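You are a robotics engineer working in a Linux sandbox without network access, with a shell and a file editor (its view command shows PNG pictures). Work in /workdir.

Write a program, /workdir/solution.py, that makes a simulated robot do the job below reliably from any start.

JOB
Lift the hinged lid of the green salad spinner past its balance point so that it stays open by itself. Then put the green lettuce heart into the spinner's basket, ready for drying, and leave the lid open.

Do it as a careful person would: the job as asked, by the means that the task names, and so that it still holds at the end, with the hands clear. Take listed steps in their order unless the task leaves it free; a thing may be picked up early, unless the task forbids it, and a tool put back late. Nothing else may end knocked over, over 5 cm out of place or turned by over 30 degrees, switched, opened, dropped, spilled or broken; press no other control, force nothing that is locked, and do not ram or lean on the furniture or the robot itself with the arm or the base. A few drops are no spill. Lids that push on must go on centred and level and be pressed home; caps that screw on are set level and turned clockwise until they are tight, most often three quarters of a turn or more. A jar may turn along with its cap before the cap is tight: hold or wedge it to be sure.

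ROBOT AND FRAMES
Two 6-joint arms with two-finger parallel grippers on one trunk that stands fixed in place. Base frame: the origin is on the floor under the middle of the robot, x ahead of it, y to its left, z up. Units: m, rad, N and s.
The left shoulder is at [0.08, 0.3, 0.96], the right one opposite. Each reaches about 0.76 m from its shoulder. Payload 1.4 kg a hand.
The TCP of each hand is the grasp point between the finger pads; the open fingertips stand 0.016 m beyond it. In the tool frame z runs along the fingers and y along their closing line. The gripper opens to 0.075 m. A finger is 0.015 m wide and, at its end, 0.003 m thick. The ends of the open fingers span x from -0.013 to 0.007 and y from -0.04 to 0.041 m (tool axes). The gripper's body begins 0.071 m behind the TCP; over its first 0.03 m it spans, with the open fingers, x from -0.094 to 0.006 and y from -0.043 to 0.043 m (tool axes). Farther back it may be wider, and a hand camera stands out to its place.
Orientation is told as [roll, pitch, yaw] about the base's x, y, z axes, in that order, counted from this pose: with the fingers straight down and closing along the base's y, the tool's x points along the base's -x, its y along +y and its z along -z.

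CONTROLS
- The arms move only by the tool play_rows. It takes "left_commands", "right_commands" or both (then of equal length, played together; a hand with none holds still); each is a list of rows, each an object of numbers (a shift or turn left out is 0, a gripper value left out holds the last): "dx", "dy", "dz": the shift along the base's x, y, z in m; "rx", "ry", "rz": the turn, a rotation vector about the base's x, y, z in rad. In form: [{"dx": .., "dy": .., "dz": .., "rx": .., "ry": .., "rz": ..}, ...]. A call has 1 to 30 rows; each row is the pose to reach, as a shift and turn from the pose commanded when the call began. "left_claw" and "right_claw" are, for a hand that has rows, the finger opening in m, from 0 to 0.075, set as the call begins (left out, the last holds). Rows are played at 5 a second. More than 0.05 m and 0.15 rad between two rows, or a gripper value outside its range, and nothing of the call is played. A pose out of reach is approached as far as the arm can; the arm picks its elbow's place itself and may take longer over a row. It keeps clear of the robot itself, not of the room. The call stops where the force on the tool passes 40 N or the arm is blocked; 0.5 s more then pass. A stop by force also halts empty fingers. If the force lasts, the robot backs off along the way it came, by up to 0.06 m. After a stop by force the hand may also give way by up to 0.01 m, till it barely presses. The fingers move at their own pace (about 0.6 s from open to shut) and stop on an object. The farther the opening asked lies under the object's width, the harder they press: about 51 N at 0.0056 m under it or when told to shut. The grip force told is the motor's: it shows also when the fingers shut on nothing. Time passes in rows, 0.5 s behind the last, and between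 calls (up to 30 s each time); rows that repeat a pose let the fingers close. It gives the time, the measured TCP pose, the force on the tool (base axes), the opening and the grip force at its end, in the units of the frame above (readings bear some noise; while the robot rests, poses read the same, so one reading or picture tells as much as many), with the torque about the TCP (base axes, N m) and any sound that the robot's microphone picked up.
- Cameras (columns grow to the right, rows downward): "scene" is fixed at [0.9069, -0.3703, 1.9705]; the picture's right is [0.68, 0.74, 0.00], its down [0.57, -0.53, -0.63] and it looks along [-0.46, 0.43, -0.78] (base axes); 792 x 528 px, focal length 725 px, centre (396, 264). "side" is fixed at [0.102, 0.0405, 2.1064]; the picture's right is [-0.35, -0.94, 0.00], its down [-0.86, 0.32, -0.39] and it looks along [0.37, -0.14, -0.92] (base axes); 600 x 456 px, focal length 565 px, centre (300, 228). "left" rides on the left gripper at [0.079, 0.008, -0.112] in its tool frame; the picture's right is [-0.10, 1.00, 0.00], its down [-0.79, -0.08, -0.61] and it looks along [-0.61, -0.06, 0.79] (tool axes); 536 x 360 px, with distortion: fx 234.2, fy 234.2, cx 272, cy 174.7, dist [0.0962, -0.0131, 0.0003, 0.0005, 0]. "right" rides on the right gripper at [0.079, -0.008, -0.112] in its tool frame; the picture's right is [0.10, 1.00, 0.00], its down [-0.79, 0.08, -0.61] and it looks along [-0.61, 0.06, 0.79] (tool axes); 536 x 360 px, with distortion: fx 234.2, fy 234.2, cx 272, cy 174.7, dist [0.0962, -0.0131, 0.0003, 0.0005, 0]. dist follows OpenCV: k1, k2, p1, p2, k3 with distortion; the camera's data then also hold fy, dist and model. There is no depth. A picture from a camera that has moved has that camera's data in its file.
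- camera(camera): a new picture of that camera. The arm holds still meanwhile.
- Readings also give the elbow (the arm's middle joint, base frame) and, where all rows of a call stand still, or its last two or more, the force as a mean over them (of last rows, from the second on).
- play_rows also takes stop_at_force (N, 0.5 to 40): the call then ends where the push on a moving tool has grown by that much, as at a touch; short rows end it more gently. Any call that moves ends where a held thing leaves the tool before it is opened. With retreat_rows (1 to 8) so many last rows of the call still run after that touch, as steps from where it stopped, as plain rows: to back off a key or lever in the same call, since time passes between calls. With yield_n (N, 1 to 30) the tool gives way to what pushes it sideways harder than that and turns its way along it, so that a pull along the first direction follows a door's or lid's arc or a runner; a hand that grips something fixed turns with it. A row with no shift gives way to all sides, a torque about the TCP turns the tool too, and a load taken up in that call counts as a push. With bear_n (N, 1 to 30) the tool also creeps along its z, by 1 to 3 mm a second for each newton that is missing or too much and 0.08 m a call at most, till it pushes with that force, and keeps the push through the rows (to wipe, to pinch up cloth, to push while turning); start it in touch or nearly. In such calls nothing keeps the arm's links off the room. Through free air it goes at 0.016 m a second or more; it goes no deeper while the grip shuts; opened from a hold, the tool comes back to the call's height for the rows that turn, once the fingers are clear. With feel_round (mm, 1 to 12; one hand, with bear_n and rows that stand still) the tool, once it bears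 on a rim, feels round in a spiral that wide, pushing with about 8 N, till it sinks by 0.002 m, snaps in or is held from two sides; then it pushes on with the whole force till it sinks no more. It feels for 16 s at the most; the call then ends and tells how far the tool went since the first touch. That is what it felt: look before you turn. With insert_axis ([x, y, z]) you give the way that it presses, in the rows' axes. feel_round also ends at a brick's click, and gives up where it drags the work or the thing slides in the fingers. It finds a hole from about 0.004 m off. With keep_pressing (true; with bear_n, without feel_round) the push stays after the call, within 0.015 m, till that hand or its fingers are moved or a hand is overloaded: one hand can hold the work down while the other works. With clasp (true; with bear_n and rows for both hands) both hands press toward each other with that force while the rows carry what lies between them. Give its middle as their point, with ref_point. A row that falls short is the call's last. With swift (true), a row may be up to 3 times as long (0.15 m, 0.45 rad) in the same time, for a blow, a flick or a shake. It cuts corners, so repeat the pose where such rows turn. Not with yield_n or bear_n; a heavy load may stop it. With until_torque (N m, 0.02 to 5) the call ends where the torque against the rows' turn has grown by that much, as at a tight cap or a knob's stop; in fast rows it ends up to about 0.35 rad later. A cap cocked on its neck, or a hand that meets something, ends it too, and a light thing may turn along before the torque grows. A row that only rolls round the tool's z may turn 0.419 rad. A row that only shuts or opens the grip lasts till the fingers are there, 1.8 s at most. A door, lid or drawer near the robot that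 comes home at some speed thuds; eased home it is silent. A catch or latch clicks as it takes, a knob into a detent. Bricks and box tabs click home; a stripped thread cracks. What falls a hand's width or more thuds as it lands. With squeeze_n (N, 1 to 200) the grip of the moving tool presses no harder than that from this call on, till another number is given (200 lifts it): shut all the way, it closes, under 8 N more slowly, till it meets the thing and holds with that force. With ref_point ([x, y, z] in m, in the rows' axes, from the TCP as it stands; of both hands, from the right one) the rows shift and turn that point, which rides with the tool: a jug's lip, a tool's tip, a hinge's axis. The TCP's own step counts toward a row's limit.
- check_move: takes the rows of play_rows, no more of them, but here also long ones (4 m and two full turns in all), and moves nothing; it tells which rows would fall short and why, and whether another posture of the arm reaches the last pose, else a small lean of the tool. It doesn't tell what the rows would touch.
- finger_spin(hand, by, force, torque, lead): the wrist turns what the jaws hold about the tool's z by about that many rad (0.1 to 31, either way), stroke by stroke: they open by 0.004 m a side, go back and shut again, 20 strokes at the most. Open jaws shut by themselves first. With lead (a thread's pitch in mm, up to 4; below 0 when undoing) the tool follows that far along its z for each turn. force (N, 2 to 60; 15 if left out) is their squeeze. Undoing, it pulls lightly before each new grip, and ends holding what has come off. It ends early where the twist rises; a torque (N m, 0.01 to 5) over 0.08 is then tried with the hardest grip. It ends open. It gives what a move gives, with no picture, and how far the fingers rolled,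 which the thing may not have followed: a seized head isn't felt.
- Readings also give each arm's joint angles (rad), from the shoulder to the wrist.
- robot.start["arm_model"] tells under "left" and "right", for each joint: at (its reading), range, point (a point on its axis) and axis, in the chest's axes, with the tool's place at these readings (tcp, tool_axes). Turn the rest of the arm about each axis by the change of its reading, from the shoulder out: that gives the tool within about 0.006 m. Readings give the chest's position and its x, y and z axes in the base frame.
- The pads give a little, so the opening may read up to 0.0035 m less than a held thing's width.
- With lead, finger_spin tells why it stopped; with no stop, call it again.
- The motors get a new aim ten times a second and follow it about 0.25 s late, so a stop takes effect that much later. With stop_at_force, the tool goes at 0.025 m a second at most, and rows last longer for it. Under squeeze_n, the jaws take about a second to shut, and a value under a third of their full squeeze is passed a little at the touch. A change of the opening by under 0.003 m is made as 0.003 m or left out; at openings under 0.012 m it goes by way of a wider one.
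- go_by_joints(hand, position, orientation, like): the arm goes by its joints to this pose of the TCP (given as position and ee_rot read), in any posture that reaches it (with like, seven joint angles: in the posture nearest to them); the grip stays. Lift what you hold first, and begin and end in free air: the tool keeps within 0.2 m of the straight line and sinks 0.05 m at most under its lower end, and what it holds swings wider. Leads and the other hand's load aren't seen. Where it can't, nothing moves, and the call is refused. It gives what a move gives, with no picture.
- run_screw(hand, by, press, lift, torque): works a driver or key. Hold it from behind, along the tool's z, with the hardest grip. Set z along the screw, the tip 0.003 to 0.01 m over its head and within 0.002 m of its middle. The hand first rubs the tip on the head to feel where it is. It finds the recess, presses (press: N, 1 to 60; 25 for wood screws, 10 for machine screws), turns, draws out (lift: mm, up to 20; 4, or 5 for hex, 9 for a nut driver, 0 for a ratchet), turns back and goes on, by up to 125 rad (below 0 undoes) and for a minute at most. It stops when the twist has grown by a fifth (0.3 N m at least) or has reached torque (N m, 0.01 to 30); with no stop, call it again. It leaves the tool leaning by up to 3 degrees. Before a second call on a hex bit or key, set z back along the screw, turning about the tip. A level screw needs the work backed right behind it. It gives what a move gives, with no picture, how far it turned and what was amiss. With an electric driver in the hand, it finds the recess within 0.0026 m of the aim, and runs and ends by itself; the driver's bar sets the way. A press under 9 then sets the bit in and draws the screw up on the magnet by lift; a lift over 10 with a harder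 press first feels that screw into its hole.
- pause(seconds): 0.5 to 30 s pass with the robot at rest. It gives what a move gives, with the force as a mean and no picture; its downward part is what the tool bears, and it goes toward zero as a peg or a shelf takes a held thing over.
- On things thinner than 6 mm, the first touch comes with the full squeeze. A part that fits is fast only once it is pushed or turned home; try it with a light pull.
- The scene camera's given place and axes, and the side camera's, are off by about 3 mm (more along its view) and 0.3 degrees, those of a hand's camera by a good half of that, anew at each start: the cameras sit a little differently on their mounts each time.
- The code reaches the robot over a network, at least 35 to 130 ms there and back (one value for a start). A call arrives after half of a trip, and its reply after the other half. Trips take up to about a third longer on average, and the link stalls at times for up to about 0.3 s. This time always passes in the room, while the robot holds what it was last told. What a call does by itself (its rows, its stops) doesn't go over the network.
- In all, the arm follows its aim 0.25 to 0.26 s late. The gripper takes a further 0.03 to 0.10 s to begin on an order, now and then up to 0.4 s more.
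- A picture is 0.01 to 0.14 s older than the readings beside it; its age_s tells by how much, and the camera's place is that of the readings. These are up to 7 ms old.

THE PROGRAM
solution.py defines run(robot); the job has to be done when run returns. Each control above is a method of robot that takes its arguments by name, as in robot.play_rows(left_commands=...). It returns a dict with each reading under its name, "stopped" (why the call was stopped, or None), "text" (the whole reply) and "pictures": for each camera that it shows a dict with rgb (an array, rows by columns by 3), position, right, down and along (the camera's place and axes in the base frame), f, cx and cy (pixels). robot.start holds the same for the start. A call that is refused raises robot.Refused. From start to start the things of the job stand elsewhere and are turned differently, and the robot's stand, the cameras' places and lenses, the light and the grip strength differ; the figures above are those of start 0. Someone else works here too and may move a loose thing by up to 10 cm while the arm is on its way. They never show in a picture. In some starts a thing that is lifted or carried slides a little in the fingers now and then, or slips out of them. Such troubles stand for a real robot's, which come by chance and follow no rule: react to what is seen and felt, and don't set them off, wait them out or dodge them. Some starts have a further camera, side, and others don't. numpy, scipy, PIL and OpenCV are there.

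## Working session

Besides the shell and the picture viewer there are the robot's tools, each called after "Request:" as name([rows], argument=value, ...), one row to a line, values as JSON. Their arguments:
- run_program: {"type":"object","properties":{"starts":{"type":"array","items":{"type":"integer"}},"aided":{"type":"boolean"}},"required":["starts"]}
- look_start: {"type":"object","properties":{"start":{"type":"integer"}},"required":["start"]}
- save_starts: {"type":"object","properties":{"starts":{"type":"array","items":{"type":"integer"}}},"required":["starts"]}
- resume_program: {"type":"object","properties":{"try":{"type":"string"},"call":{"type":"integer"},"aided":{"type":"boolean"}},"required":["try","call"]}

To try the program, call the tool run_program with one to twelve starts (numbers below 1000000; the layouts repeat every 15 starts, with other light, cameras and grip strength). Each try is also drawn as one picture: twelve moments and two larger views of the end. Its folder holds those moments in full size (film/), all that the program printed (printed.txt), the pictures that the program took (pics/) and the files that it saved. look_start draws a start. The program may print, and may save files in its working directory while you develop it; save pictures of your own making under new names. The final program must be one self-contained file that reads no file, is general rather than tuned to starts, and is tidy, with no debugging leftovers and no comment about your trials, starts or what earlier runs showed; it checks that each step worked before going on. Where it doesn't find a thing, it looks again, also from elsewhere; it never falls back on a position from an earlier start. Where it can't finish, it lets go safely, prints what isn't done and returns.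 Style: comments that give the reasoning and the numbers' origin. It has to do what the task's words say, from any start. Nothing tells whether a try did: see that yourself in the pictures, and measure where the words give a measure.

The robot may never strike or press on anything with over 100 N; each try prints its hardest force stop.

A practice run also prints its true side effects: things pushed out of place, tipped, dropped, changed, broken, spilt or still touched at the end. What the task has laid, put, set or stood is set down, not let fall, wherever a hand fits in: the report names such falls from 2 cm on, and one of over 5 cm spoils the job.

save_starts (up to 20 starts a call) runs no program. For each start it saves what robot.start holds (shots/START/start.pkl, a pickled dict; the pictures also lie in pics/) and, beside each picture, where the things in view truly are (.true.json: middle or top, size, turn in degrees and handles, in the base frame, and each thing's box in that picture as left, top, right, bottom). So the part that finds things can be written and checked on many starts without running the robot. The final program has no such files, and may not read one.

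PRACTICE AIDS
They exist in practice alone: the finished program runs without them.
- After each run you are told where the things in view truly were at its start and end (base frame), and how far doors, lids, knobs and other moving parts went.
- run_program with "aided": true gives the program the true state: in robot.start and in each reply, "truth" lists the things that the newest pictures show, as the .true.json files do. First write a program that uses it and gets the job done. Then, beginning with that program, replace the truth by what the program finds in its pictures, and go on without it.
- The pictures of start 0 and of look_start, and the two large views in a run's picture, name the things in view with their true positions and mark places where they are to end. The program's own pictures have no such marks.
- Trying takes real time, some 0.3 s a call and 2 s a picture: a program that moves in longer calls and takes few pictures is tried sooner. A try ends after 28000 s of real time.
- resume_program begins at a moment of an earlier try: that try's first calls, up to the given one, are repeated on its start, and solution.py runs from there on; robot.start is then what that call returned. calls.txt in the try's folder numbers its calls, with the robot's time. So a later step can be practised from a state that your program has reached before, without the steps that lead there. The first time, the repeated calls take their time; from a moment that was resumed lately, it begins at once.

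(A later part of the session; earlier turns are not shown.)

```bash
cd /workdir && cat src/1_geometry.py; cat dev/dbg.py; cat dev/build.sh
```

```text
"""Open the salad spinner's lid and lay the lettuce heart in its basket.

The lid has no overhang to hook, and its handle swings out of reach, so both arms open it: one
raises it a little by the handle, the other goes under it and pushes it over. The lettuce is then
taken by its slim stem half and set down on the basket's floor.

The hands lie up to 25 mm and 6 degrees from where they are read. One Kalman filter therefore holds
the places of the things together with the errors of arms and cameras; every picture corrects it
by fitting the things' outlines. Poses are chosen anew each time for reach and clearance.
Lengths are in m, angles in rad.
"""
from collections import namedtuple
from functools import reduce

import cv2
import numpy as np
from scipy.spatial.transform import Rotation as Rot

DEG = np.pi / 180


def rot(axis, angle):
    """Rotation matrices about x, y or z for an array of angles."""
    angle = np.asarray(angle, float)
    i, j = {"x": (1, 2), "y": (2, 0), "z": (0, 1)}[axis]
    m = np.zeros(angle.shape + (3, 3))
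    m[..., 3 - i - j, 3 - i - j] = 1
    m[..., i, i] = m[..., j, j] = np.cos(angle)
    m[..., j, i] = np.sin(angle)
    m[..., i, j] = -np.sin(angle)
    return m


def apply(m, v):
    return (m @ np.asarray(v, float)[..., None])[..., 0]


def placed(origin, axes, points):
    """Points (n, 3) of a frame, or of a stack of frames, in the outer frame."""
    return origin[..., None, :] + points @ np.swapaxes(axes, -1, -2)


def vector(*parts):
    return np.stack(np.broadcast_arrays(*parts), -1).astype(float)


def length(v):
    return np.sqrt(np.einsum("...i,...i->...", v, v))


def ring(radius, z, count=32):
    angle = np.linspace(0, 2 * np.pi, count, endpoint=False)
    return vector(radius * np.cos(angle), radius * np.sin(angle), z)


def grid(*values):
    """Every combination of the values, one to a row; of three pairs, a box's corners."""
    return np.stack(np.meshgrid(*values, indexing="ij"), -1).reshape(-1, len(values)).astype(float)


def signed_distance(*beyond):
    """Distance to a box or cylinder, from how far a point lies beyond each of its bounds."""
    return np.sqrt(sum(np.maximum(b, 0) ** 2 for b in beyond)) + np.minimum(reduce(np.maximum, beyond), 0)


# ---------------------------------------------------------------- the arms
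# Links and joint ranges are those of robot.start["arm_model"]. The joints as used here: turn,
# shoulder, elbow, wrist pitch, wrist yaw (0 = straight) and roll.
BASE = {"left": np.array([0.06, 0.3, 0.96]), "right": np.array([0.06, -0.3, 0.96])}
SHOULDER_OUT, UPPER, WRIST_LINK = 0.02, 0.264, 0.074
FOREARM = np.array([0.245, 0.0, 0.06])
TCP_FROM_WRIST = np.array([0.044, 0.0, 0.1663])
Q_LOW = np.array([-2.5, -1.536, 0.035, -1.536, -1.536, -2.059])
Q_HIGH = np.array([2.5, 2.059, 3.054, 1.536, 1.536, 2.059])
DOWN = np.diag([-1.0, 1.0, -1.0])  # tool axes at roll = pitch = yaw = 0
OPEN, FINGERTIP = 0.075, 0.016


def tool_axes(heading, tilt, roll=0.0, side=0.0):
    """The tool, tilted up from straight down towards a heading, then swung aside and rolled."""
    return rot("z", heading) @ rot("y", -np.asarray(tilt)) @ rot("x", side) @ rot("z", roll) @ DOWN


def bearing(hand, point):
    return np.arctan2(point[..., 1] - BASE[hand][1], point[..., 0] - BASE[hand][0])


def forward(hand, q):
    """TCP, tool axes, and the places of elbow and wrist-pitch joint; q may be a stack."""
    turn = rot("z", q[..., 0])
    upper = turn @ rot("y", q[..., 1])
    fore = upper @ rot("y", q[..., 2] - np.pi / 2)
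    link = fore @ rot("y", q[..., 3] - np.pi / 2)
    tool = link @ rot("x", q[..., 4]) @ rot("z", q[..., 5]) @ DOWN
    elbow = BASE[hand] + turn[..., 0] * SHOULDER_OUT + upper[..., 2] * UPPER
    pitch_joint = elbow + apply(fore, FOREARM)
    tcp = pitch_joint - link[..., 2] * WRIST_LINK + apply(tool, TCP_FROM_WRIST)
    return tcp, tool, elbow, pitch_joint


def inverse(hand, tcp, tool):
    """Joints for a stack of poses, and the elbow's bend; a bend below 0 means out of reach."""
    wrist = tcp - apply(tool, TCP_FROM_WRIST) - BASE[hand]
    turn = np.arctan2(wrist[..., 1], wrist[..., 0])
    local = rot("z", -turn) @ tool @ DOWN  # = Ry(pitch) Rx(yaw) Rz(roll)
    pitch = np.arctan2(local[..., 0, 2], local[..., 2, 2])
    yaw = -np.arcsin(np.clip(local[..., 1, 2], -1, 1))
    roll = np.arctan2(local[..., 1, 0], local[..., 1, 1])
    out = length(wrist[..., :2]) - SHOULDER_OUT + WRIST_LINK * np.sin(pitch)
    up = wrist[..., 2] + WRIST_LINK * np.cos(pitch)
    fore = length(FOREARM)
    cos_bend = (out ** 2 + up ** 2 - UPPER ** 2 - fore ** 2) / (2 * UPPER * fore)
    bend = np.arccos(np.clip(cos_bend, -1, 1))
    shoulder = np.arctan2(out, up) - np.arctan2(fore * np.sin(bend), UPPER + fore * np.cos(bend))
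    elbow = bend + np.arctan2(FOREARM[2], FOREARM[0])
    wrist_pitch = (pitch - shoulder - elbow) % (2 * np.pi) - np.pi
    return vector(turn, shoulder, elbow, wrist_pitch, yaw, roll), np.where(cos_bend < 1, bend, 1 - cos_bend)


def gripper_spheres(hand, gap):
    """The gripper as spheres (x, y, z, radius) in tool axes, measured in pictures of it."""
    finger = [(0.005, 0.0015, 0.014, 0.002), (-0.009, 0.0015, 0.014, 0.002),
              (0.002, 0.004, -0.01, 0.005), (-0.018, 0.004, -0.01, 0.005),
              (-0.002, 0.008, -0.033, 0.008), (-0.033, 0.008, -0.033, 0.008),
              (-0.004, 0.012, -0.056, 0.011), (-0.045, 0.012, -0.056, 0.011), (-0.084, 0.012, -0.056, 0.011)]
    spheres = [(x, side * (gap / 2 + y), z, r) for x, y, z, r in finger for side in (-1, 1)]
    spheres += [(x, y, -0.072, 0.014) for x in (-0.008, -0.045, -0.08) for y in (-0.036, 0, 0.036)]
    spheres += [(-0.078, 0, -0.095, 0.02)] + [(-0.044, 0, z, 0.03) for z in (-0.10, -0.135, -0.17)]
    lens = 0.008 if hand == "left" else -0.008  # the camera stands out on a stalk
    spheres += [(x, lens, -0.116, 0.007) for x in np.arange(0, 0.07, 0.015)] + [(0.083, lens, -0.117, 0.017)]
    return np.array(spheres)


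# Parts of the list that body() gives, which runs from the fingertips to the shoulder.
BEHIND_TIPS, BEHIND_FINGERS = slice(8, None), slice(12, None)


def body(hand, q, gap):
    """Centres (..., n, 3) and radii (n) of spheres that cover gripper, wrist and arm."""
    tcp, tool, elbow, pitch_joint = forward(hand, q)
    gripper = gripper_spheres(hand, gap)
    link = rot("z", q[..., 0]) @ rot("y", q[..., 1:4].sum(-1) - np.pi)
    yaw_motor = tcp - apply(tool, TCP_FROM_WRIST) + 0.06 * link[..., 0]
    centres = [placed(tcp, tool, gripper[:, :3]), yaw_motor[..., None, :]]
    for a, b in ((pitch_joint, elbow), (elbow, BASE[hand])):
        centres.append(a[..., None, :] + (b - a)[..., None, :] * np.arange(0, 1, 0.25)[:, None])
    return np.concatenate(centres, -2), np.r_[gripper[:, 3], 0.042, np.full(8, 0.048)]


# ---------------------------------------------------------------- the things
# Sizes are measured in pictures. A spinner is (x, y of its axis, yaw, lid angle); at yaw 0 the
# hinge is on its far side and the crank on its right.
TABLE, CLUTTER = 0.9, 0.96  # the table's top, and the top of the low things that lie about on it
BOWL_RADIUS, BOWL_TOP = 0.12, 1.066
RIM_RADIUS, RIM_TOP = 0.099, 1.051  # the basket within the bowl
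FLOOR_RADIUS, FLOOR = 0.085, 0.954
HINGE = np.array([0.125, 0.0, 1.071])
LID_STOP = 100 * DEG
# In the lid's frame, which has its origin on the hinge:
LID_MIDDLE, LID_RADIUS, LID_HALF = np.array([-0.125, 0.0, 0.0]), 0.1207, 0.0035
HANDLE, HANDLE_HALF = np.array([-0.228, 0.0, 0.016]), np.array([0.006, 0.025, 0.013])
# Gearbox with crank, in the spinner's frame:
GEARBOX, GEARBOX_HALF = np.array([0.0, -0.18, 0.975]), np.array([0.03, 0.09, 0.075])

# The lettuce's x runs from its stem to its leafy end. The profile (x, radius) is that of its green
# part; the pale stem end, 0.012 long, can't be told from wood.
PROFILE = [(-0.059, 0.018), (-0.04, 0.025), (-0.02, 0.0305), (0.0, 0.033), (0.02, 0.035),
           (0.04, 0.032), (0.055, 0.025), (0.066, 0.013)]
LEAVES = np.concatenate([ring(r, x, 16)[:, [2, 0, 1]] * (1, 1, 0.92) for x, r in PROFILE])
CORE = vector([-0.052, -0.03, -0.005, 0.02, 0.045], 0, 0)  # spheres that cover all of it
CORE_RADII = np.array([0.02, 0.028, 0.032, 0.034, 0.028])
LYING = 0.031  # the height of its middle over what it lies on


def lid_frame(spinner, angle=None):
    """Origin and axes of the lid; the spinner or the angle may be a stack."""
    turn = rot("z", spinner[..., 2])
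    hinge = vector(spinner[..., 0], spinner[..., 1], 0) + apply(turn, HINGE)
    return hinge, turn @ rot("y", spinner[..., 3] if angle is None else angle)


def to_lid(points, spinner, angle=None):
    """Distance of points (..., n, 3) from the lid."""
    hinge, axes = lid_frame(spinner, angle)
    p = (points - hinge) @ axes - LID_MIDDLE
    return signed_distance(length(p[..., :2]) - LID_RADIUS, np.abs(p[..., 2]) - LID_HALF)


def to_wall(points, spinner):
    """Distance from the sides of basket and bowl, and from the gearbox."""
    p = (points - (spinner[0], spinner[1], 0)) @ rot("z", spinner[2])
    r, z = length(p[..., :2]), p[..., 2]
    inner = np.interp(z, (FLOOR, RIM_TOP), (FLOOR_RADIUS, RIM_RADIUS - 0.002))
    basket = signed_distance(np.maximum(inner - r, r - BOWL_RADIUS), z - RIM_TOP)
    bowl = signed_distance(np.abs(r - BOWL_RADIUS + 0.003) - 0.003, z - BOWL_TOP)
    gearbox = signed_distance(*(np.abs(p[..., i] - GEARBOX[i]) - GEARBOX_HALF[i] for i in range(3)))
    return np.minimum(np.minimum(basket, bowl), gearbox)


def to_spheres(points, centres, radii):
    squared = (points ** 2).sum(-1, keepdims=True) - 2 * points @ centres.T + (centres ** 2).sum(-1)
    return (np.sqrt(np.maximum(squared, 0)) - radii).min(-1)


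# ======== development hooks (not part of the final program)
import pickle, time, os, traceback
np.set_printoptions(precision=3,suppress=True,linewidth=220)
LOG=open('log.txt','w'); REC=[]; CNT=[0]
def log(*a): print(*a,file=LOG,flush=True)
def _overlay(thing,view,x0,x1,name):
    im=view.rgb[:,:,::-1].copy(); bl=None
    for x,col in ((x0,(255,255,0)),(x1,(255,0,255))):
        view.aim(x); c=thing.corners(x,view); bl=thing.blind(view)
        for kind,mix,nr in thing.contours(view,c,x):
            for u in view.project(mix@c): cv2.circle(im,(int(u[0]*8),int(u[1]*8)),7,col,-1,cv2.LINE_AA,3)
    cv2.drawContours(im,cv2.findContours(bl,cv2.RETR_LIST,cv2.CHAIN_APPROX_NONE)[0],-1,(0,0,255),1)
    os.makedirs('fits',exist_ok=True); cv2.imwrite('fits/'+name+'.jpg',im,[1,88])
_vi=View.__init__
def vi(s,name,picture,arms,x):
    _vi(s,name,picture,arms,x); s.rgb=np.asarray(picture['rgb']); s.id=len(REC)
    REC.append(dict(name=name,picture={k:v for k,v in picture.items() if k!='rgb'},png=cv2.imencode('.png',s.rgb)[1],q={h:(a.q,a.gap) for h,a in arms.items()},x=x.copy(),cov=JOB[0].belief.cov.copy(),holder=JOB[0].lettuce.holder,at=JOB[0].lettuce.gripped_at))
View.__init__=vi
_fit=Belief.fit
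def fit(s,thing,views):
    f=_fit(s,thing,views); CNT[0]+=1; sc=np.array([1e3,1e3,1/DEG,1/DEG]) if thing.block==SPINNER else np.array([1e3,1e3,1e3,1/DEG,1/DEG]); ex=''
    for v in views:
        _overlay(thing,v,s.x,f.x,'%03d_%s_%s'%(CNT[0],thing.name[:3],v.name))
        if v.name in BASE: ex+=' hand %s off %s'%(((true_pose(v.name,v.joints[v.name],f.x)[0]-true_pose(v.name,v.joints[v.name],s.x)[0])*1e3).round(1),(f.x[ERRORS[v.name]][:6]/DEG).round(1))
    log('  fit',CNT[0],thing.name[:7],[(v.name,v.id) for v in views],'sup',f.support.round(2),'sur %.0f'%f.surprise,(f.x[thing.block]*sc).round(1),'d',((f.x-s.x)[thing.block]*sc).round(1),ex)
    return f
Belief.fit=fit
def _wrap(cls,name,show=False):
    g=getattr(cls,name)
    def w(s,*a,**k):
        t=time.process_time()
        if not show: log(name,[x.hand if isinstance(x,Arm) else '' for x in a])
        try: r=g(s,*a,**k)
        except Setback as e: log('  !!',name,e); raise
        if show:
            for p in (r if isinstance(r,list) or not isinstance(r,Plan) else [r]): log('  ',name,p.arm.hand,'cost %.1f'%p.cost,p.values.round(3),'%.1fs'%(time.process_time()-t))
        return r
    setattr(cls,name,w)
for n in 'clear_hands find_spinner open_lid survey_lid take_handle raise_lid lower_lid let_go_of_handle reach_under_lid push_lid_over locate_lettuce pick lay_on_table lay_in_basket let_go_of_lettuce look_into_basket put_back'.split():
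    if hasattr(Job,n): _wrap(Job,n)
for n in 'plan_opening plan_picking plan_turning plan_placing'.split(): _wrap(Planner,n,True)
_pp=Planner.plan_placing
def pp(s,arm,middle,axis,near=None):
    p=_pp(s,arm,middle,axis,near); f=s.placing_faults(arm,p.values[None],middle,axis)
    log('      held',(middle*1e3).round(),axis.round(2),'margin %.2f room %.0f let %.0f sink %.0f'%(f[0].min(),f[1].min()*1e3,f[2].min()*1e3,f[3][0]*1e3)); return p
Planner.plan_placing=pp
_play=Arm.play
def play(s,postures,claw=None,**o):
    try: _play(s,postures,claw,**o)
    finally:
        a,b=forward(s.hand,s.q),forward(s.hand,np.array(postures[-1])); r=LAST[0]
        log('    play',s.hand[0],len(postures),'t %.1f'%r['t'],'at',s.pose()[0],'err',((a[0]-b[0])*1e3).round(1),'%.1fdeg'%(Rot.from_matrix(a[1]@b[1].T).magnitude()/DEG),'gap',s.gap,'F',r[s.hand+'_force'],r['stopped'] or '',[l for l in r['text'].split('\n') if 'sound' in l.lower() or 'hear' in l.lower()] or '')
Arm.play=play
LAST=[None]; JOB=[None]
_read=Arm.read
def read(s,reply): LAST[0]=reply; return _read(s,reply)
Arm.read=read
_ji=Job.__init__
def ji(s,robot):
    JOB[0]=s; _ji(s,robot)
    if os.environ.get('NOSIDE') or NOSIDE: s.fixed=['scene']
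Job.__init__=ji
_sb=Lettuce.share_in_basket
def sb(s,v): r=_sb(s,v); log('  share',v.name,'%.2f'%r); return r
Lettuce.share_in_basket=sb
_run=run
def run(robot):
    try: _run(robot)
    except Exception: log(traceback.format_exc()); print(traceback.format_exc()[-700:])
    finally: pickle.dump(dict(rec=REC,start={k:v for k,v in robot.start.items() if k not in('pictures','truth')},mount={h:a.mount for h,a in JOB[0].arms.items()}),open('rec.pkl','wb'))
#!/bin/bash
# dev/build.sh [dbg] [extra python lines]
cd /workdir; cat src/[1-5]_*.py > solution.py
if [ "$1" = dbg ]; then cat dev/dbg.py >> solution.py; echo "NOSIDE=False" >> solution.py; echo "$2" >> solution.py; fi
python3 -m py_compile solution.py && wc -l solution.py
```

```bash
cd /workdir && cat src/2_vision.py
```

```text
# ---------------------------------------------------------------- pictures
# The filter's state: spinner; lettuce (x, y, z, yaw, pitch); for each arm six joint offsets and a
# shift; for each fixed camera a shift and a turn.
SPINNER, LID_ANGLE, LETTUCE = slice(0, 4), 3, slice(4, 9)
ERRORS = {"left": slice(9, 18), "right": slice(18, 27), "scene": slice(27, 33), "side": slice(33, 39)}
GREEN = 0.03  # greenness of lid and leaves is 0.1 to 0.4, that of wood, white and grey below 0


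def true_pose(hand, q, x):
    """Where the tool is by the state x when the joints read q."""
    error = x[ERRORS[hand]]
    tcp, tool = forward(hand, q + error[:6])[:2]
    return tcp + error[6:], tool


def camera_pose(picture):
    axes = np.array([picture["right"], picture["down"], picture["along"]], float).T
    return np.array(picture["position"], float), Rot.from_matrix(axes).as_matrix()


def sample(image, pixels):
    """The image at pixels (rows, n, 2), also between them; NaN outside of it."""
    pixels = pixels.astype(np.float32)
    return cv2.remap(image, pixels[..., 0], pixels[..., 1], cv2.INTER_LINEAR, borderValue=np.nan)


class View:
    """One picture and its camera. What the arms hide in it is marked as blind."""

    def __init__(self, name, picture, arms, x):
        self.name = name
        self.joints = {hand: arm.q for hand, arm in arms.items()}
        self.told = arms[name].mount if name in arms else camera_pose(picture)
        self.f = np.array([picture["f"], picture.get("fy") or picture["f"]], float)
        # The centre is given from the picture's corner; arrays count from the first pixel's middle.
        self.centre = np.array([picture["cx"], picture["cy"]], float) - 0.5
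        self.dist = np.zeros(5) if picture.get("dist") is None else np.array(picture["dist"], float)
        red, green, blue = cv2.split(cv2.GaussianBlur(np.asarray(picture["rgb"], np.float32), (0, 0), 0.8))
        # Ratios bear changes of light; the 20 keeps grain in the dark from counting as colour.
        self.green = (green - np.maximum(red, blue)) / (green + 20)
        self.lack_of_blue = (green - blue) / (green + 20)
        self.wood = (red > green - 5) & (green > 0.55 * red) & (blue < 0.88 * red + 35 * (green > 240)) & (red > 60)
        self.brightness = np.log(green + 20)
        # What falls outward across each kind of edge. Leaves, lit or black with shade, lie near -65.
        self.levels = {"paint": green - red, "leaf": green - red - 20 * self.brightness,
                       "white": np.log(blue + 20), "shade": self.brightness}
        self.aim(x)
        self.blind = np.zeros(green.shape, np.uint8)
        for arm in arms.values():
            if arm.hand == name:
                self.cover_own_gripper(*true_pose(name, arm.q, x), arm.gap)
            else:
                self.cover_spheres(*arm.spheres(arm.q, arm.gap))

    def aim(self, x):
        """Puts the camera where the state x has it."""
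        if self.name in BASE:
            tcp, tool = true_pose(self.name, self.joints[self.name], x)
            self.place, self.axes = tcp + tool @ self.told[0], tool @ self.told[1]
        else:
            error = x[ERRORS[self.name]]
            self.place, self.axes = self.told[0] + error[:3], Rot.from_rotvec(error[3:]).as_matrix() @ self.told[1]

    def depth(self, points):
        return (points - self.place) @ self.axes[:, 2]

    def project(self, points):
        p = (points - self.place) @ self.axes
        xy = p[..., :2] / np.maximum(p[..., 2:], 1e-3)
        r2 = np.minimum((xy ** 2).sum(-1, keepdims=True), 3.0)  # the polynomial holds only in the picture
        k1, k2, _, _, k3 = self.dist
        return np.clip(xy * (1 + r2 * (k1 + r2 * (k2 + r2 * k3))) * self.f + self.centre, -4e3, 4e3)

    def silhouette(self, parts, spare=0):
        """The pixels that these convex parts cover, with some to spare round them."""
        mask = np.zeros(self.green.shape, np.uint8)
        for part in parts:
            ahead = part[self.depth(part) > 0.01]
            if len(ahead) > 2:
                cv2.fillConvexPoly(mask, cv2.convexHull(self.project(ahead).round().astype(np.int32)), 1)
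        return cv2.dilate(mask, np.ones((2 * spare + 1,) * 2, np.uint8))

    def cover_own_gripper(self, tcp, tool, gap):
        """Two wedge-shaped fingers on a rail and a housing."""
        parts = [grid((-0.094, 0.006), (-gap / 2 - 0.024, gap / 2 + 0.024), (-0.075, -0.056)),
                 grid((-0.094, 0.006), (-0.048, 0.048), (-0.11, -0.07))]
        for side in (-1, 1):
            parts.append(np.r_[grid((-0.013, 0.007), side * (gap / 2 + np.array([0, 0.003])), FINGERTIP),
                               grid((-0.06, 0.006), side * (gap / 2 + np.array([0, 0.024])), -0.06)])
        self.blind |= self.silhouette([placed(tcp, tool, part) for part in parts], spare=3)

    def cover_spheres(self, centres, radii):
        """The 0.012 more closes the gaps between the spheres and allows for the arm's error."""
        for pixel, depth, radius in zip(self.project(centres), self.depth(centres), radii + 0.012):
            if depth > radius:
                cv2.circle(self.blind, (int(pixel[0]), int(pixel[1])), int(self.f[0] * radius / depth), 1, -1)

    def outline(self, corners, *parts):
        """Samples, 4 px apart, on the outline of convex parts (lists of corners' indices).

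        Gives for each part the weights that mix the corners into its samples, and their outward
        normals. Samples that lie within another part are left out."""
        pixels = self.project(corners).astype(np.float32)
        hulls = [part[cv2.convexHull(pixels[part], returnPoints=False)[:, 0]] for part in parts]
        result = []
        for hull in hulls:
            following = np.roll(hull, -1)
            sides = pixels[following] - pixels[hull]
            spans = np.minimum(length(sides), 300) + 1e-6
            along = np.arange(2, spans.sum() - 1e-3, 4.0)
            side = np.searchsorted(np.cumsum(spans), along)
            rest = ((np.cumsum(spans)[side] - along) / spans[side])[:, None]
            mix = np.eye(len(corners))[hull[side]] * rest + np.eye(len(corners))[following[side]] * (1 - rest)
            normals = sides[side][:, ::-1] * (1, -1) / (length(sides[side])[:, None] + 1e-9)
            keep = np.array([all(cv2.pointPolygonTest(pixels[other], tuple(at), True) < -1.5
                                 for other in hulls if other is not hull) for at in mix @ pixels], bool)
            keep &= self.depth(mix @ corners) > 0.02
            result.append((mix[keep], normals[keep]))
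        return result

    def edges(self, kind, pixels, normals, reach, tolerance, blind):
        """How far along each normal the nearest edge of that kind lies; NaN where there is none."""
        steps = np.arange(-reach - 2.5, reach + 2.6, 0.5)
        line = pixels[:, None] + normals[:, None] * steps[:, None]
        level = sample(self.levels[kind], line)
        drop = level[:, 3:-7] - level[:, 7:-3]  # over 2 px, outward
        green, hidden = sample(self.green, line), sample(blind, line)
        inside, outside = green[:, :-10], green[:, 10:]
        if kind in ("paint", "leaf"):  # from green to anything else; a shaded edge shows its colour farther in
            good = np.fmax(inside, sample(self.green, line[:, :-10] - tolerance * normals[:, None])) > GREEN
            if kind == "leaf":
                good |= (level[:, :-10] > -78) & (drop > 10)
            good &= (outside < GREEN) & (drop > 4)
        elif kind == "white":          # from the white basket to something at least a tenth darker
            good = (np.abs(inside + 0.04) < 0.08) & (drop > 0.1)
        else:                          # between two shades of green
            drop = np.abs(drop)
            good = (inside > GREEN) & (outside > GREEN) & (drop > 0.06)
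        good &= (hidden[:, 5:-5] == 0) & (drop >= np.roll(drop, 1, 1)) & (drop >= np.roll(drop, -1, 1))
        nearest = np.where(good, np.abs(steps[5:-5]), np.inf).argmin(1)
        return np.where(good.any(1), steps[5:-5][nearest], np.nan)

    def match(self, mask, blind, inside, outside):
        """For each guess, how well its inside points fall on the mask and its outside points beside it.

        1 is perfect; what is hidden counts neither for nor against."""
        votes = np.where(blind > 0, np.nan, mask).astype(np.float32)
        on, beside = (np.concatenate([sample(votes, self.project(points[i:i + 20000]))
                                      for i in range(0, len(points), 20000)]) for points in (inside, outside))
        return np.nan_to_num(2 * on - 1).mean(1) - np.nan_to_num(beside).mean(1)


# ---------------------------------------------------------------- the filter
class Belief:
    """Mean x and covariance of the state."""

    def __init__(self):
        self.x, self.cov = np.zeros(39), np.zeros((39, 39))
        for camera in ("scene", "side"):  # 3 mm and 0.3 degrees off, as the robot's description says
            self.loosen(ERRORS[camera], [0.003] * 3 + [0.3 * DEG] * 3)

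    def loosen(self, block, spread):
        self.cov[block, block] += np.diag(np.square(spread))

    def reset(self, block, mean, spread):
        self.x[block] = mean
        self.cov[block, :] = self.cov[:, block] = 0
        self.loosen(block, spread)

    def add_arm(self, hand, q):
        """The joints' offsets, as found by comparing hand cameras with known places, cancel at the TCP
        to some 4 mm when the fingers point down, as they do in the posture q."""
        shift = (forward(hand, q)[0] - forward(hand, q + 1e-4 * np.eye(6))[0]).T / 1e-4
        effect = np.r_[np.eye(6), shift] * np.array([0.7, 0.5, 0.9, 3.2, 1.5, 2.2]) * DEG
        self.cov[ERRORS[hand], ERRORS[hand]] = effect @ effect.T
        self.loosen(ERRORS[hand], [0] * 6 + [0.004] * 3)

    def arm_moved(self, hand, angle):
        """Play and flex change with the posture, by about 1.5 mm and 0.4 degrees for a rad."""
        self.loosen(ERRORS[hand], np.sqrt(angle) * np.array([0] * 3 + [0.3 * DEG] * 3 + [0.0012] * 3))

    def measure(self, thing, view, x, reach):
        """Samples the thing's outline in one view and seeks the edges that go with it.

        Gives the edges' distances (px), their slopes by the state, the distance that still counts
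        as a hit, the number of hits that would be full support, and how far edges were sought."""
        view.aim(x)
        corners = thing.corners(x, view)
        blind = thing.blind(view).astype(np.float32)
        contours = [c for c in thing.contours(view, corners, x) if len(c[1])]
        if not contours:
            return np.zeros(0), np.zeros((0, len(x))), 1.0, 1.0, 0.0
        mix, normals = (np.concatenate([c[k] for c in contours]) for k in (1, 2))
        kinds = np.concatenate([[c[0]] * len(c[1]) for c in contours])
        pixels = view.project(mix @ corners)
        slope = np.zeros((len(mix), len(x)))
        for i in np.r_[thing.block, ERRORS[view.name]]:
            nudged = x + 1e-4 * np.eye(len(x))[i]
            view.aim(nudged)
            slope[:, i] = ((view.project(mix @ thing.corners(nudged, view)) - pixels) * normals).sum(1) / 1e-4
        view.aim(x)
        tolerance = 1 + thing.roughness * view.f[0] / np.median(length(mix @ corners - view.place))
        in_sight = sample(blind, pixels[None])[0] == 0
        # Seek as far as the state is in doubt at first, and only within the tolerance at last.
        doubt = np.sqrt(np.einsum("ni,ij,nj->n", slope, self.cov, slope)[in_sight].max(initial=0))
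        radius = np.ceil(2 * tolerance + reach * min(2 * doubt, 45))
        distance = np.full(len(mix), np.nan)
        for kind in set(kinds[in_sight]):
            chosen = in_sight & (kinds == kind)
            distance[chosen] = view.edges(kind, pixels[chosen], normals[chosen], radius, tolerance, blind)
        # A short piece of the outline proves little.
        full = max(in_sight.sum(), np.clip(len(mix) / 3, 15, 50))
        return distance[in_sight], slope[in_sight], tolerance, full, radius

    def fit(self, thing, views):
        """An iterated, robust update by the thing's outline; the belief itself stays as it is."""
        x, unit = self.x.copy(), np.eye(len(self.x))
        for reach in (1, 0.7, 0.45, 0.25, 0.12, 0.05, 0, 0):
            seen = [self.measure(thing, view, x, reach) for view in views]
            step = np.zeros(len(x))
            for _ in range(4):
                information, pull = np.zeros_like(unit), np.zeros(len(x))
                for distance, slope, tolerance, _, radius in seen:
                    found = ~np.isnan(distance)
                    off, slope = distance[found], slope[found]
                    scale = max(tolerance, 0.35 * radius)
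                    # Neighbouring samples err alike, so a view counts as 25 of them at the most.
                    weight = min(1, 25 / max(len(off), 1)) / (scale + (off - slope @ step) ** 2 / scale) ** 2
                    information += slope.T * weight @ slope
                    pull += slope.T @ (weight * (off + slope @ (x - self.x)))
                cov = np.linalg.solve(unit + self.cov @ information, self.cov)
                change = cov @ pull
                step = self.x + change - x
            x = x + step
        support = [np.sum(np.abs(distance - slope @ step) < tolerance) / full
                   for distance, slope, tolerance, full, _ in seen]
        return Fit(x, (cov + cov.T) / 2, np.array(support), change @ (pull - information @ change))

    def fit_anew(self, thing, views, mean, spread):
        """The same, forgetting where the thing was."""
        trial = Belief()
        trial.x, trial.cov = self.x.copy(), self.cov.copy()
        trial.reset(thing.block, mean, spread)
        return trial.fit(thing, views)

    def accept(self, fit):
        self.x, self.cov = fit.x, fit.cov


# support: for each view the share of the outline in sight that has its edge.
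# surprise: the squared length of the correction, in standard deviations.
Fit = namedtuple("Fit", "x cov support surprise")
SEARCH_X, SEARCH_Y = (0.3, 0.86), (-0.6, 0.62)  # the part of the table within the arms' reach


class Spinner:
    """How the spinner shows in pictures: by lid and handle, and when open by the basket's rim."""
    name, block, roughness = "salad spinner", SPINNER, 0.0008
    LID = np.r_[ring(LID_RADIUS, -LID_HALF), ring(LID_RADIUS, LID_HALF)] + LID_MIDDLE
    GRIP = HANDLE + HANDLE_HALF * grid((-1, 1), (-1, 1), (-1, 1))
    PARTS = np.split(np.arange(104), (64, 72))  # lid, handle and rim among the corners

    def __init__(self, belief):
        self.belief, self.lettuce, self.known = belief, None, False

    @property
    def state(self):
        return self.belief.x[SPINNER]

    def corners(self, x, view=None):
        rim = ring(RIM_RADIUS, RIM_TOP) + (x[0], x[1], 0)
        return np.r_[placed(*lid_frame(x[SPINNER]), np.r_[self.LID, self.GRIP]), rim]

    def solids(self):
        """Lid, bowl and gearbox as convex parts."""
        frame = vector(*self.state[:2], 0), rot("z", self.state[2])
        return [self.corners(self.belief.x)[:72],
                placed(*frame, np.r_[ring(BOWL_RADIUS, TABLE), ring(BOWL_RADIUS, BOWL_TOP)]),
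                placed(*frame, GEARBOX + GEARBOX_HALF * grid((-1, 1), (-1, 1), (-1, 1)))]

    def blind(self, view):
        if self.lettuce.holder is None:
            return view.blind
        return view.blind | view.silhouette([self.lettuce.corners(self.belief.x, view)], spare=8)

    def contours(self, view, corners, x):
        lid, handle, rim = self.PARTS
        contours = []
        for mix, normals in view.outline(corners, lid, handle):
            if view.place[2] < BOWL_TOP:  # from below, the bowl hides what is seen across its top
                points = mix @ corners
                share = (points[:, 2:] - BOWL_TOP) / (points[:, 2:] - view.place[2])
                clear = length((points + (view.place - points) * share)[:, :2] - x[:2]) > BOWL_RADIUS - 0.004
                mix, normals = mix[clear], normals[clear]
            contours.append(("paint", mix, normals))
        if x[LID_ANGLE] < 10 * DEG and view.place[2] > BOWL_TOP + 0.05:
            contours.append(("shade", *view.outline(corners, handle)[0]))
        if x[LID_ANGLE] > 80 * DEG and view.place[2] > BOWL_TOP + 0.03:
            contours.append(("white", *view.outline(corners, rim, lid)[0]))
        return contours

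    def search(self, views):
        """Tries the lid's disc at every place and angle; gives the states to fit from."""
        yaw, angle = self.state[2:]
        guesses = grid(np.arange(*SEARCH_X, 0.015), np.arange(*SEARCH_Y, 0.015), yaw, np.arange(0, 101, 10) * DEG)
        inside = placed(*lid_frame(guesses), np.r_[ring(0.105, 0, 16), ring(0.055, 0, 6)] + LID_MIDDLE)
        outside = placed(*lid_frame(guesses), ring(0.14, 0, 16) + LID_MIDDLE)
        score = sum(view.match(view.green > GREEN, self.blind(view), inside, outside) for view in views)
        # A single view leaves some doubt about the angle: the one expected gets the benefit.
        best = guesses[np.argmax(score - 0.15 * np.minimum(np.abs(guesses[:, 3] - angle), 0.5))]
        if score.max() < 0.4:
            return []
        return [(best, (0.012, 0.012, 6 * DEG, 6 * DEG if best[3] else 0.3 * DEG))]

    def find_handle(self, views):
        """Sets the yaw of a shut spinner: the handle is the only place on the lid that has edges."""
        guesses = grid(*self.state[:2], np.arange(-90, 91, 2) * DEG, 0)
        points = placed(*lid_frame(guesses), HANDLE + HANDLE_HALF * grid((-1, 0, 1), np.linspace(-1, 1, 7), (-1, 0)))
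        score = np.zeros(len(guesses))
        for view in views:
            view.aim(self.belief.x)
            on_lid = view.silhouette([self.corners(self.belief.x)[:64]]) & (view.green > GREEN) & (1 - view.blind)
            contrast = np.hypot(*np.gradient(view.brightness)) * cv2.erode(on_lid, np.ones((5, 5), np.uint8))
            score += np.nan_to_num(sample(cv2.GaussianBlur(contrast, (0, 0), 1.5), view.project(points))).mean(1)
        self.belief.reset(slice(2, 3), guesses[score.argmax(), 2], [4 * DEG])


class Lettuce:
    """How the lettuce shows in pictures. While it is held, its state is its pose in a frame that
    rides with the hand and was the base frame at the moment of the grip."""
    name, block, roughness = "lettuce heart", LETTUCE, 0.002

    def __init__(self, belief, spinner):
        self.belief, self.spinner, spinner.lettuce = belief, spinner, self
        self.holder = self.gripped_at = None

    @property
    def state(self):
        return self.belief.x[LETTUCE]

    @staticmethod
    def frame(state):
        return state[..., :3], rot("z", state[..., 3]) @ rot("y", state[..., 4])

    def in_tool(self, x):
        """Middle and axes of the held lettuce in tool axes."""
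        (middle, axes), (tcp, tool) = self.frame(x[LETTUCE]), self.gripped_at
        return (middle - tcp) @ tool, tool.T @ axes

    def swung(self, angle):
        """The state of the held lettuce after a swing between the jaws."""
        (middle, axes), tcp = self.frame(self.state), self.gripped_at[0]
        return np.r_[tcp + axes @ rot("y", angle) @ axes.T @ (middle - tcp), self.state[3], self.state[4] + angle]

    def corners(self, x, view):
        if self.holder is None:
            return placed(*self.frame(x[LETTUCE]), LEAVES)
        return placed(*true_pose(self.holder, view.joints[self.holder], x), placed(*self.in_tool(x), LEAVES))

    def blind(self, view):
        solids = self.spinner.solids()
        return view.blind | view.silhouette(solids if self.holder is None else solids[:1], spare=4)

    def contours(self, view, corners, x):
        mix, normals = view.outline(corners, np.arange(len(corners)))[0]
        sides = mix[:, :16].sum(1) < 0.99
        # At the stem the green ends along that half of the first ring which faces the camera.
        end, pixels = corners[:16], view.project(corners[:16])
        sight = view.place - end
        facing = ((end - end.mean(0)) * sight).sum(1) > 0.008 * length(sight)
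        across = (np.roll(pixels, -1, 0) - np.roll(pixels, 1, 0))[:, ::-1] * (1, -1)
        outward = view.project(end + 0.1 * (end.mean(0) - corners.mean(0))) - pixels
        across *= (np.sign((across * outward).sum(1)) / (length(across) + 1e-9))[:, None]
        return [("leaf", mix[sides], normals[sides]), ("leaf", np.eye(len(corners))[:16][facing], across[facing])]

    @staticmethod
    def leafy(view):
        """Leaves have far less blue in them (a lack of 0.45 to 0.7) than green paint (under 0.3)."""
        return (view.green > GREEN) & (view.lack_of_blue > 0.33)

    def search(self, views):
        """Tries its outline at every place and yaw on the table; gives both ways round to fit from."""
        guesses = grid(np.arange(*SEARCH_X, 0.01), np.arange(*SEARCH_Y, 0.01), TABLE + LYING, np.arange(12) * 15 * DEG, 0)
        guesses = guesses[length(guesses[:, :2] - self.spinner.state[:2]) > BOWL_RADIUS + 0.02]
        inside = placed(*self.frame(guesses), np.r_[ring(1, 0, 10) * (0.05, 0.02, 0), grid((-0.025, 0, 0.025), 0, 0)])
        outside = placed(*self.frame(guesses), ring(1, 0, 12) * (0.09, 0.058, 0))
        score = sum(view.match(self.leafy(view), self.blind(view), inside, outside) for view in views)
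        if score.max() < 0.3:
            return []
        best = guesses[score.argmax()]
        return [(best + (0, 0, 0, turn, 0), (0.012, 0.012, 0.002, 12 * DEG, 2 * DEG)) for turn in (0, np.pi)]

    def clutter(self, views):
        """A function that tells for points how cluttered the table is within 0.05 m, from 0 to 1.
        Bare table has the colour of wood and no sharp edges."""
        cell = 0.005
        xs, ys = np.arange(*SEARCH_X, cell), np.arange(*SEARCH_Y, cell)
        points = grid(xs, ys, TABLE + 0.01).reshape(len(xs), len(ys), 3)
        votes = []
        for view in views:
            view.aim(self.belief.x)
            taken = ~view.wood | (np.hypot(*np.gradient(view.brightness)) > 0.1)
            hidden = self.blind(view) | view.silhouette([self.corners(self.belief.x, view)], spare=12)
            votes.append(sample(np.where(hidden, np.nan, taken).astype(np.float32), view.project(points)))
        taken = np.nan_to_num(np.fmax.reduce(votes), nan=0.02)  # what no camera sees is slightly in doubt
        near = np.minimum(10 * cv2.blur(taken, (21, 21)), 1)
        return lambda at: sample(near, (at[..., 1::-1] - (ys[0], xs[0])).clip(0, cell * (np.array(near.shape[::-1]) - 2)) / cell)

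    def share_in_basket(self, view):
        """The leaves seen through the basket's opening, as a share of what a whole lettuce shows there."""
        view.aim(self.belief.x)
        x, y, yaw, _ = self.spinner.state
        opening = view.silhouette([ring(RIM_RADIUS - 0.008, RIM_TOP) + (x, y, 0)])
        # The green gearbox reaches a little way into the basket.
        gearbox = placed(vector(x, y, 0), rot("z", yaw), grid((-0.035, 0.035), (-0.12, -0.075), (0.99, RIM_TOP)))
        opening &= 1 - (view.blind | view.silhouette([gearbox, self.spinner.solids()[0]], spare=2))
        return (opening & self.leafy(view)).sum() / max(view.silhouette([LEAVES + (x, y, FLOOR + LYING)]).sum(), 1)
```

```bash
cd /workdir && ls runs/013_start32/ && sed -n '/^pick/,$p' runs/013_start32/log.txt | cut -c1-230 | tail -75 | head -60
```

```text
calls.txt
film
film.png
fits
log.txt
pics
printed.txt
rec.pkl
solution.py
look_into_basket []
    play l 19 t 142.2 at [0.468 0.043 1.17 ] err [-0.1  3.3  3. ] 0.8deg gap 0.0 F [1.2, -1.9, 2.8]  
  fit 30 salad s [('left', 35)] sup [0.74] sur 3 [552.9   4.9  -3.   94.1] d [-0.6 -0.3  0.8  0.8]  hand [-0.4  2.  -5.2] off [-0.1  0.1  0.2  4.5  0.  -4.3]
  share left 0.00
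locate_lettuce []
    play l 11 t 145.7 at [0.416 0.056 1.124] err [ 1.9 -5.2 -6.4] 1.1deg gap 0.0 F [0.2, -0.8, -0.4]  
    play l 9 t 148.9 at [0.545 0.228 1.082] err [-3.9  1.1  5. ] 0.4deg gap 0.0 F [-4.7, -0.2, -2.4]  
    play l 4 t 150.6 at [0.416 0.225 1.096] err [ 6.4  1.4 -2.8] 0.8deg gap 0.0 F [6.5, 0.2, 5.1]  
    play l 8 t 153.1 at [0.267 0.391 1.174] err [-2.9 -3.3  0.5] 0.7deg gap 0.0 F [1.3, -2.2, 0.2]  
    play r 8 t 155.4 at [ 0.44  -0.262  1.08 ] err [-4.  -0.1 -0.1] 0.6deg gap 0.0748 F [-2.0, -0.2, -1.9]  
    play r 8 t 157.7 at [ 0.272 -0.398  1.188] err [ 3.5 -0.6 -1. ] 0.9deg gap 0.0748 F [2.2, 1.4, 4.4]  
    play l 7 t 159.8 at [0.467 0.423 1.088] err [-3.3  5.5  1.2] 0.9deg gap 0.0 F [-5.0, 0.0, -3.8]  
    play l 7 t 162.0 at [0.275 0.391 1.175] err [ 5.2 -3.2  2.6] 0.9deg gap 0.0 F [0.4, -0.5, -0.5]  
    play r 7 t 164.1 at [ 0.456 -0.438  1.079] err [-4.1  0.7  1.7] 0.7deg gap 0.0748 F [-7.0, 1.7, -5.4]  
  !! locate_lettuce the lettuce heart is nowhere to be seen
clear_hands []
    play r 7 t 166.3 at [ 0.272 -0.399  1.19 ] err [ 3.4 -0.8  1. ] 1.3deg gap 0.0748 F [0.2, 1.6, -0.7]  
find_spinner []
  fit 31 salad s [('scene', 44), ('side', 45)] sup [0.81 0.77] sur 4 [551.8   2.3  -2.9  98.4] d [-18.2   2.3   0.1   8.4] 
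look_into_basket []
    play l 13 t 169.9 at [0.489 0.063 1.17 ] err [-2.4  3.6 -2.2] 0.3deg gap 0.0 F [-9.0, 3.4, -9.2]  
  fit 32 salad s [('left', 46)] sup [0.79] sur 1 [552.4   1.7  -3.6  97.7] d [ 0.6 -0.6 -0.7 -0.6]  hand [0.8 0.9 3.3] off [-0.   0.1  0.2  3.9 -0.1 -4. ]
  share left 0.00
locate_lettuce []
    play l 15 t 174.1 at [0.418 0.06  1.129] err [ 1.4 -3.1 -1.4] 1.0deg gap 0.0 F [-0.3, 0.8, -0.5]  
    play l 8 t 177.2 at [0.545 0.225 1.084] err [-4.7 -0.6  5.7] 1.6deg gap 0.0 F [0.2, -0.6, 2.5]  
    play l 5 t 179.1 at [0.392 0.229 1.082] err [ 4.4  1.3 -6.6] 1.0deg gap 0.0 F [4.7, -0.3, 4.1]  
    play l 7 t 181.3 at [0.274 0.393 1.178] err [ 2.2 -3.3  2.8] 1.3deg gap 0.0 F [1.2, -2.2, 3.7]  
    play r 8 t 183.5 at [ 0.439 -0.267  1.081] err [-2.6 -2.  -1.5] 1.1deg gap 0.0748 F [-6.7, 0.6, -5.7]  
    play r 8 t 185.9 at [ 0.273 -0.397  1.191] err [3.4 1.2 1.2] 1.0deg gap 0.0748 F [1.7, 0.4, 3.6]  
    play l 7 t 188.1 at [0.463 0.42  1.085] err [-4.4  3.6 -0.5] 0.9deg gap 0.0 F [-6.6, -1.0, -6.5]  
    play l 7 t 190.3 at [0.276 0.395 1.177] err [ 4.4 -1.5  1.2] 0.7deg gap 0.0 F [1.9, 0.7, 3.3]  
    play r 7 t 192.4 at [ 0.464 -0.441  1.082] err [-6.   0.9 -2.2] 1.5deg gap 0.0748 F [-2.7, 0.5, -1.8]  
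  !! locate_lettuce the lettuce heart is nowhere to be seen
clear_hands []
    play r 7 t 194.5 at [ 0.273 -0.399  1.193] err [ 3.4 -0.8  3.1] 1.2deg gap 0.0748 F [1.2, 1.3, 3.9]  
find_spinner []
  fit 33 salad s [('scene', 55), ('side', 56)] sup [0.83 0.79] sur 4 [552.5   2.3  -2.9  98.3] d [-17.5   2.3   0.7   8.3] 
look_into_basket []
    play l 13 t 198.3 at [0.491 0.061 1.173] err [-1.5  2.   1.2] 0.3deg gap 0.0 F [1.5, 0.6, 2.6]  
  fit 34 salad s [('left', 57)] sup [0.79] sur 0 [552.8   2.   -3.3  97.6] d [ 0.3 -0.3 -0.4 -0.7]  hand [-0.2  0.5  0.6] off [ 0.   0.1  0.1  3.8 -0.  -3.7]
  share left 0.00
locate_lettuce []
    play l 21 t 203.8 at [0.418 0.057 1.118] err [ 1.5 -3.5 -6.7] 1.1deg gap 0.0 F [5.8, -4.1, 4.9]  
    play l 10 t 207.3 at [0.546 0.226 1.087] err [-4.8  0.3  9.1] 1.4deg gap 0.0 F [-8.3, -0.8, -4.4]  
    play l 5 t 209.3 at [0.381 0.231 1.076] err [ 4.2  0.6 -7.2] 1.0deg gap 0.0 F [-0.7, 0.1, -1.9]  
    play l 7 t 211.6 at [0.274 0.395 1.177] err [ 1.6 -1.1  0.8] 0.6deg gap 0.0 F [-2.1, 1.0, -4.8]  
    play r 8 t 213.8 at [ 0.43  -0.232  1.081] err [-4.4 -0.3 -3.5] 1.1deg gap 0.0748 F [-2.9, -0.4, -2.0]  
    play r 8 t 216.2 at [ 0.275 -0.399  1.191] err [ 5.8 -1.2  1.3] 1.1deg gap 0.0748 F [0.3, -0.7, 1.4]  
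    play l 7 t 218.3 at [0.461 0.417 1.084] err [-5.4  1.  -0.4] 0.5deg gap 0.0 F [-5.9, -1.6, -5.8]  
    play l 7 t 220.4 at [0.278 0.395 1.178] err [ 6.  -1.7  2.4] 0.9deg gap 0.0 F [1.5, -1.1, 3.7]  
    play r 7 t 222.5 at [ 0.458 -0.438  1.079] err [-6.2  1.6 -1.8] 0.6deg gap 0.0748 F [-6.8, 3.2, -4.9]  
  !! locate_lettuce the lettuce heart is nowhere to be seen
clear_hands []
    play r 7 t 224.7 at [ 0.276 -0.4    1.193] err [ 6.7 -2.   3.1] 1.5deg gap 0.0748 F [0.0, -0.5, -1.6]  
find_spinner []
  fit 35 salad s [('scene', 66), ('side', 67)] sup [0.79 0.84] sur 1 [552.4   2.8  -2.9  98.4] d [ -2.6 -12.2   0.4  -1.6] 
look_into_basket []
    play l 12 t 228.2 at [0.485 0.064 1.173] err [-2.1  3.   1. ] 0.5deg gap 0.0 F [-7.8, 3.8, -8.1]  
  fit 36 salad s [('left', 68)] sup [0.79] sur 0 [552.8   2.6  -3.1  97.5] d [ 0.3 -0.2 -0.2 -0.9]  hand [-0.6  0.3  0.4] off [ 0.   0.1  0.1  3.7 -0.  -3.6]
```

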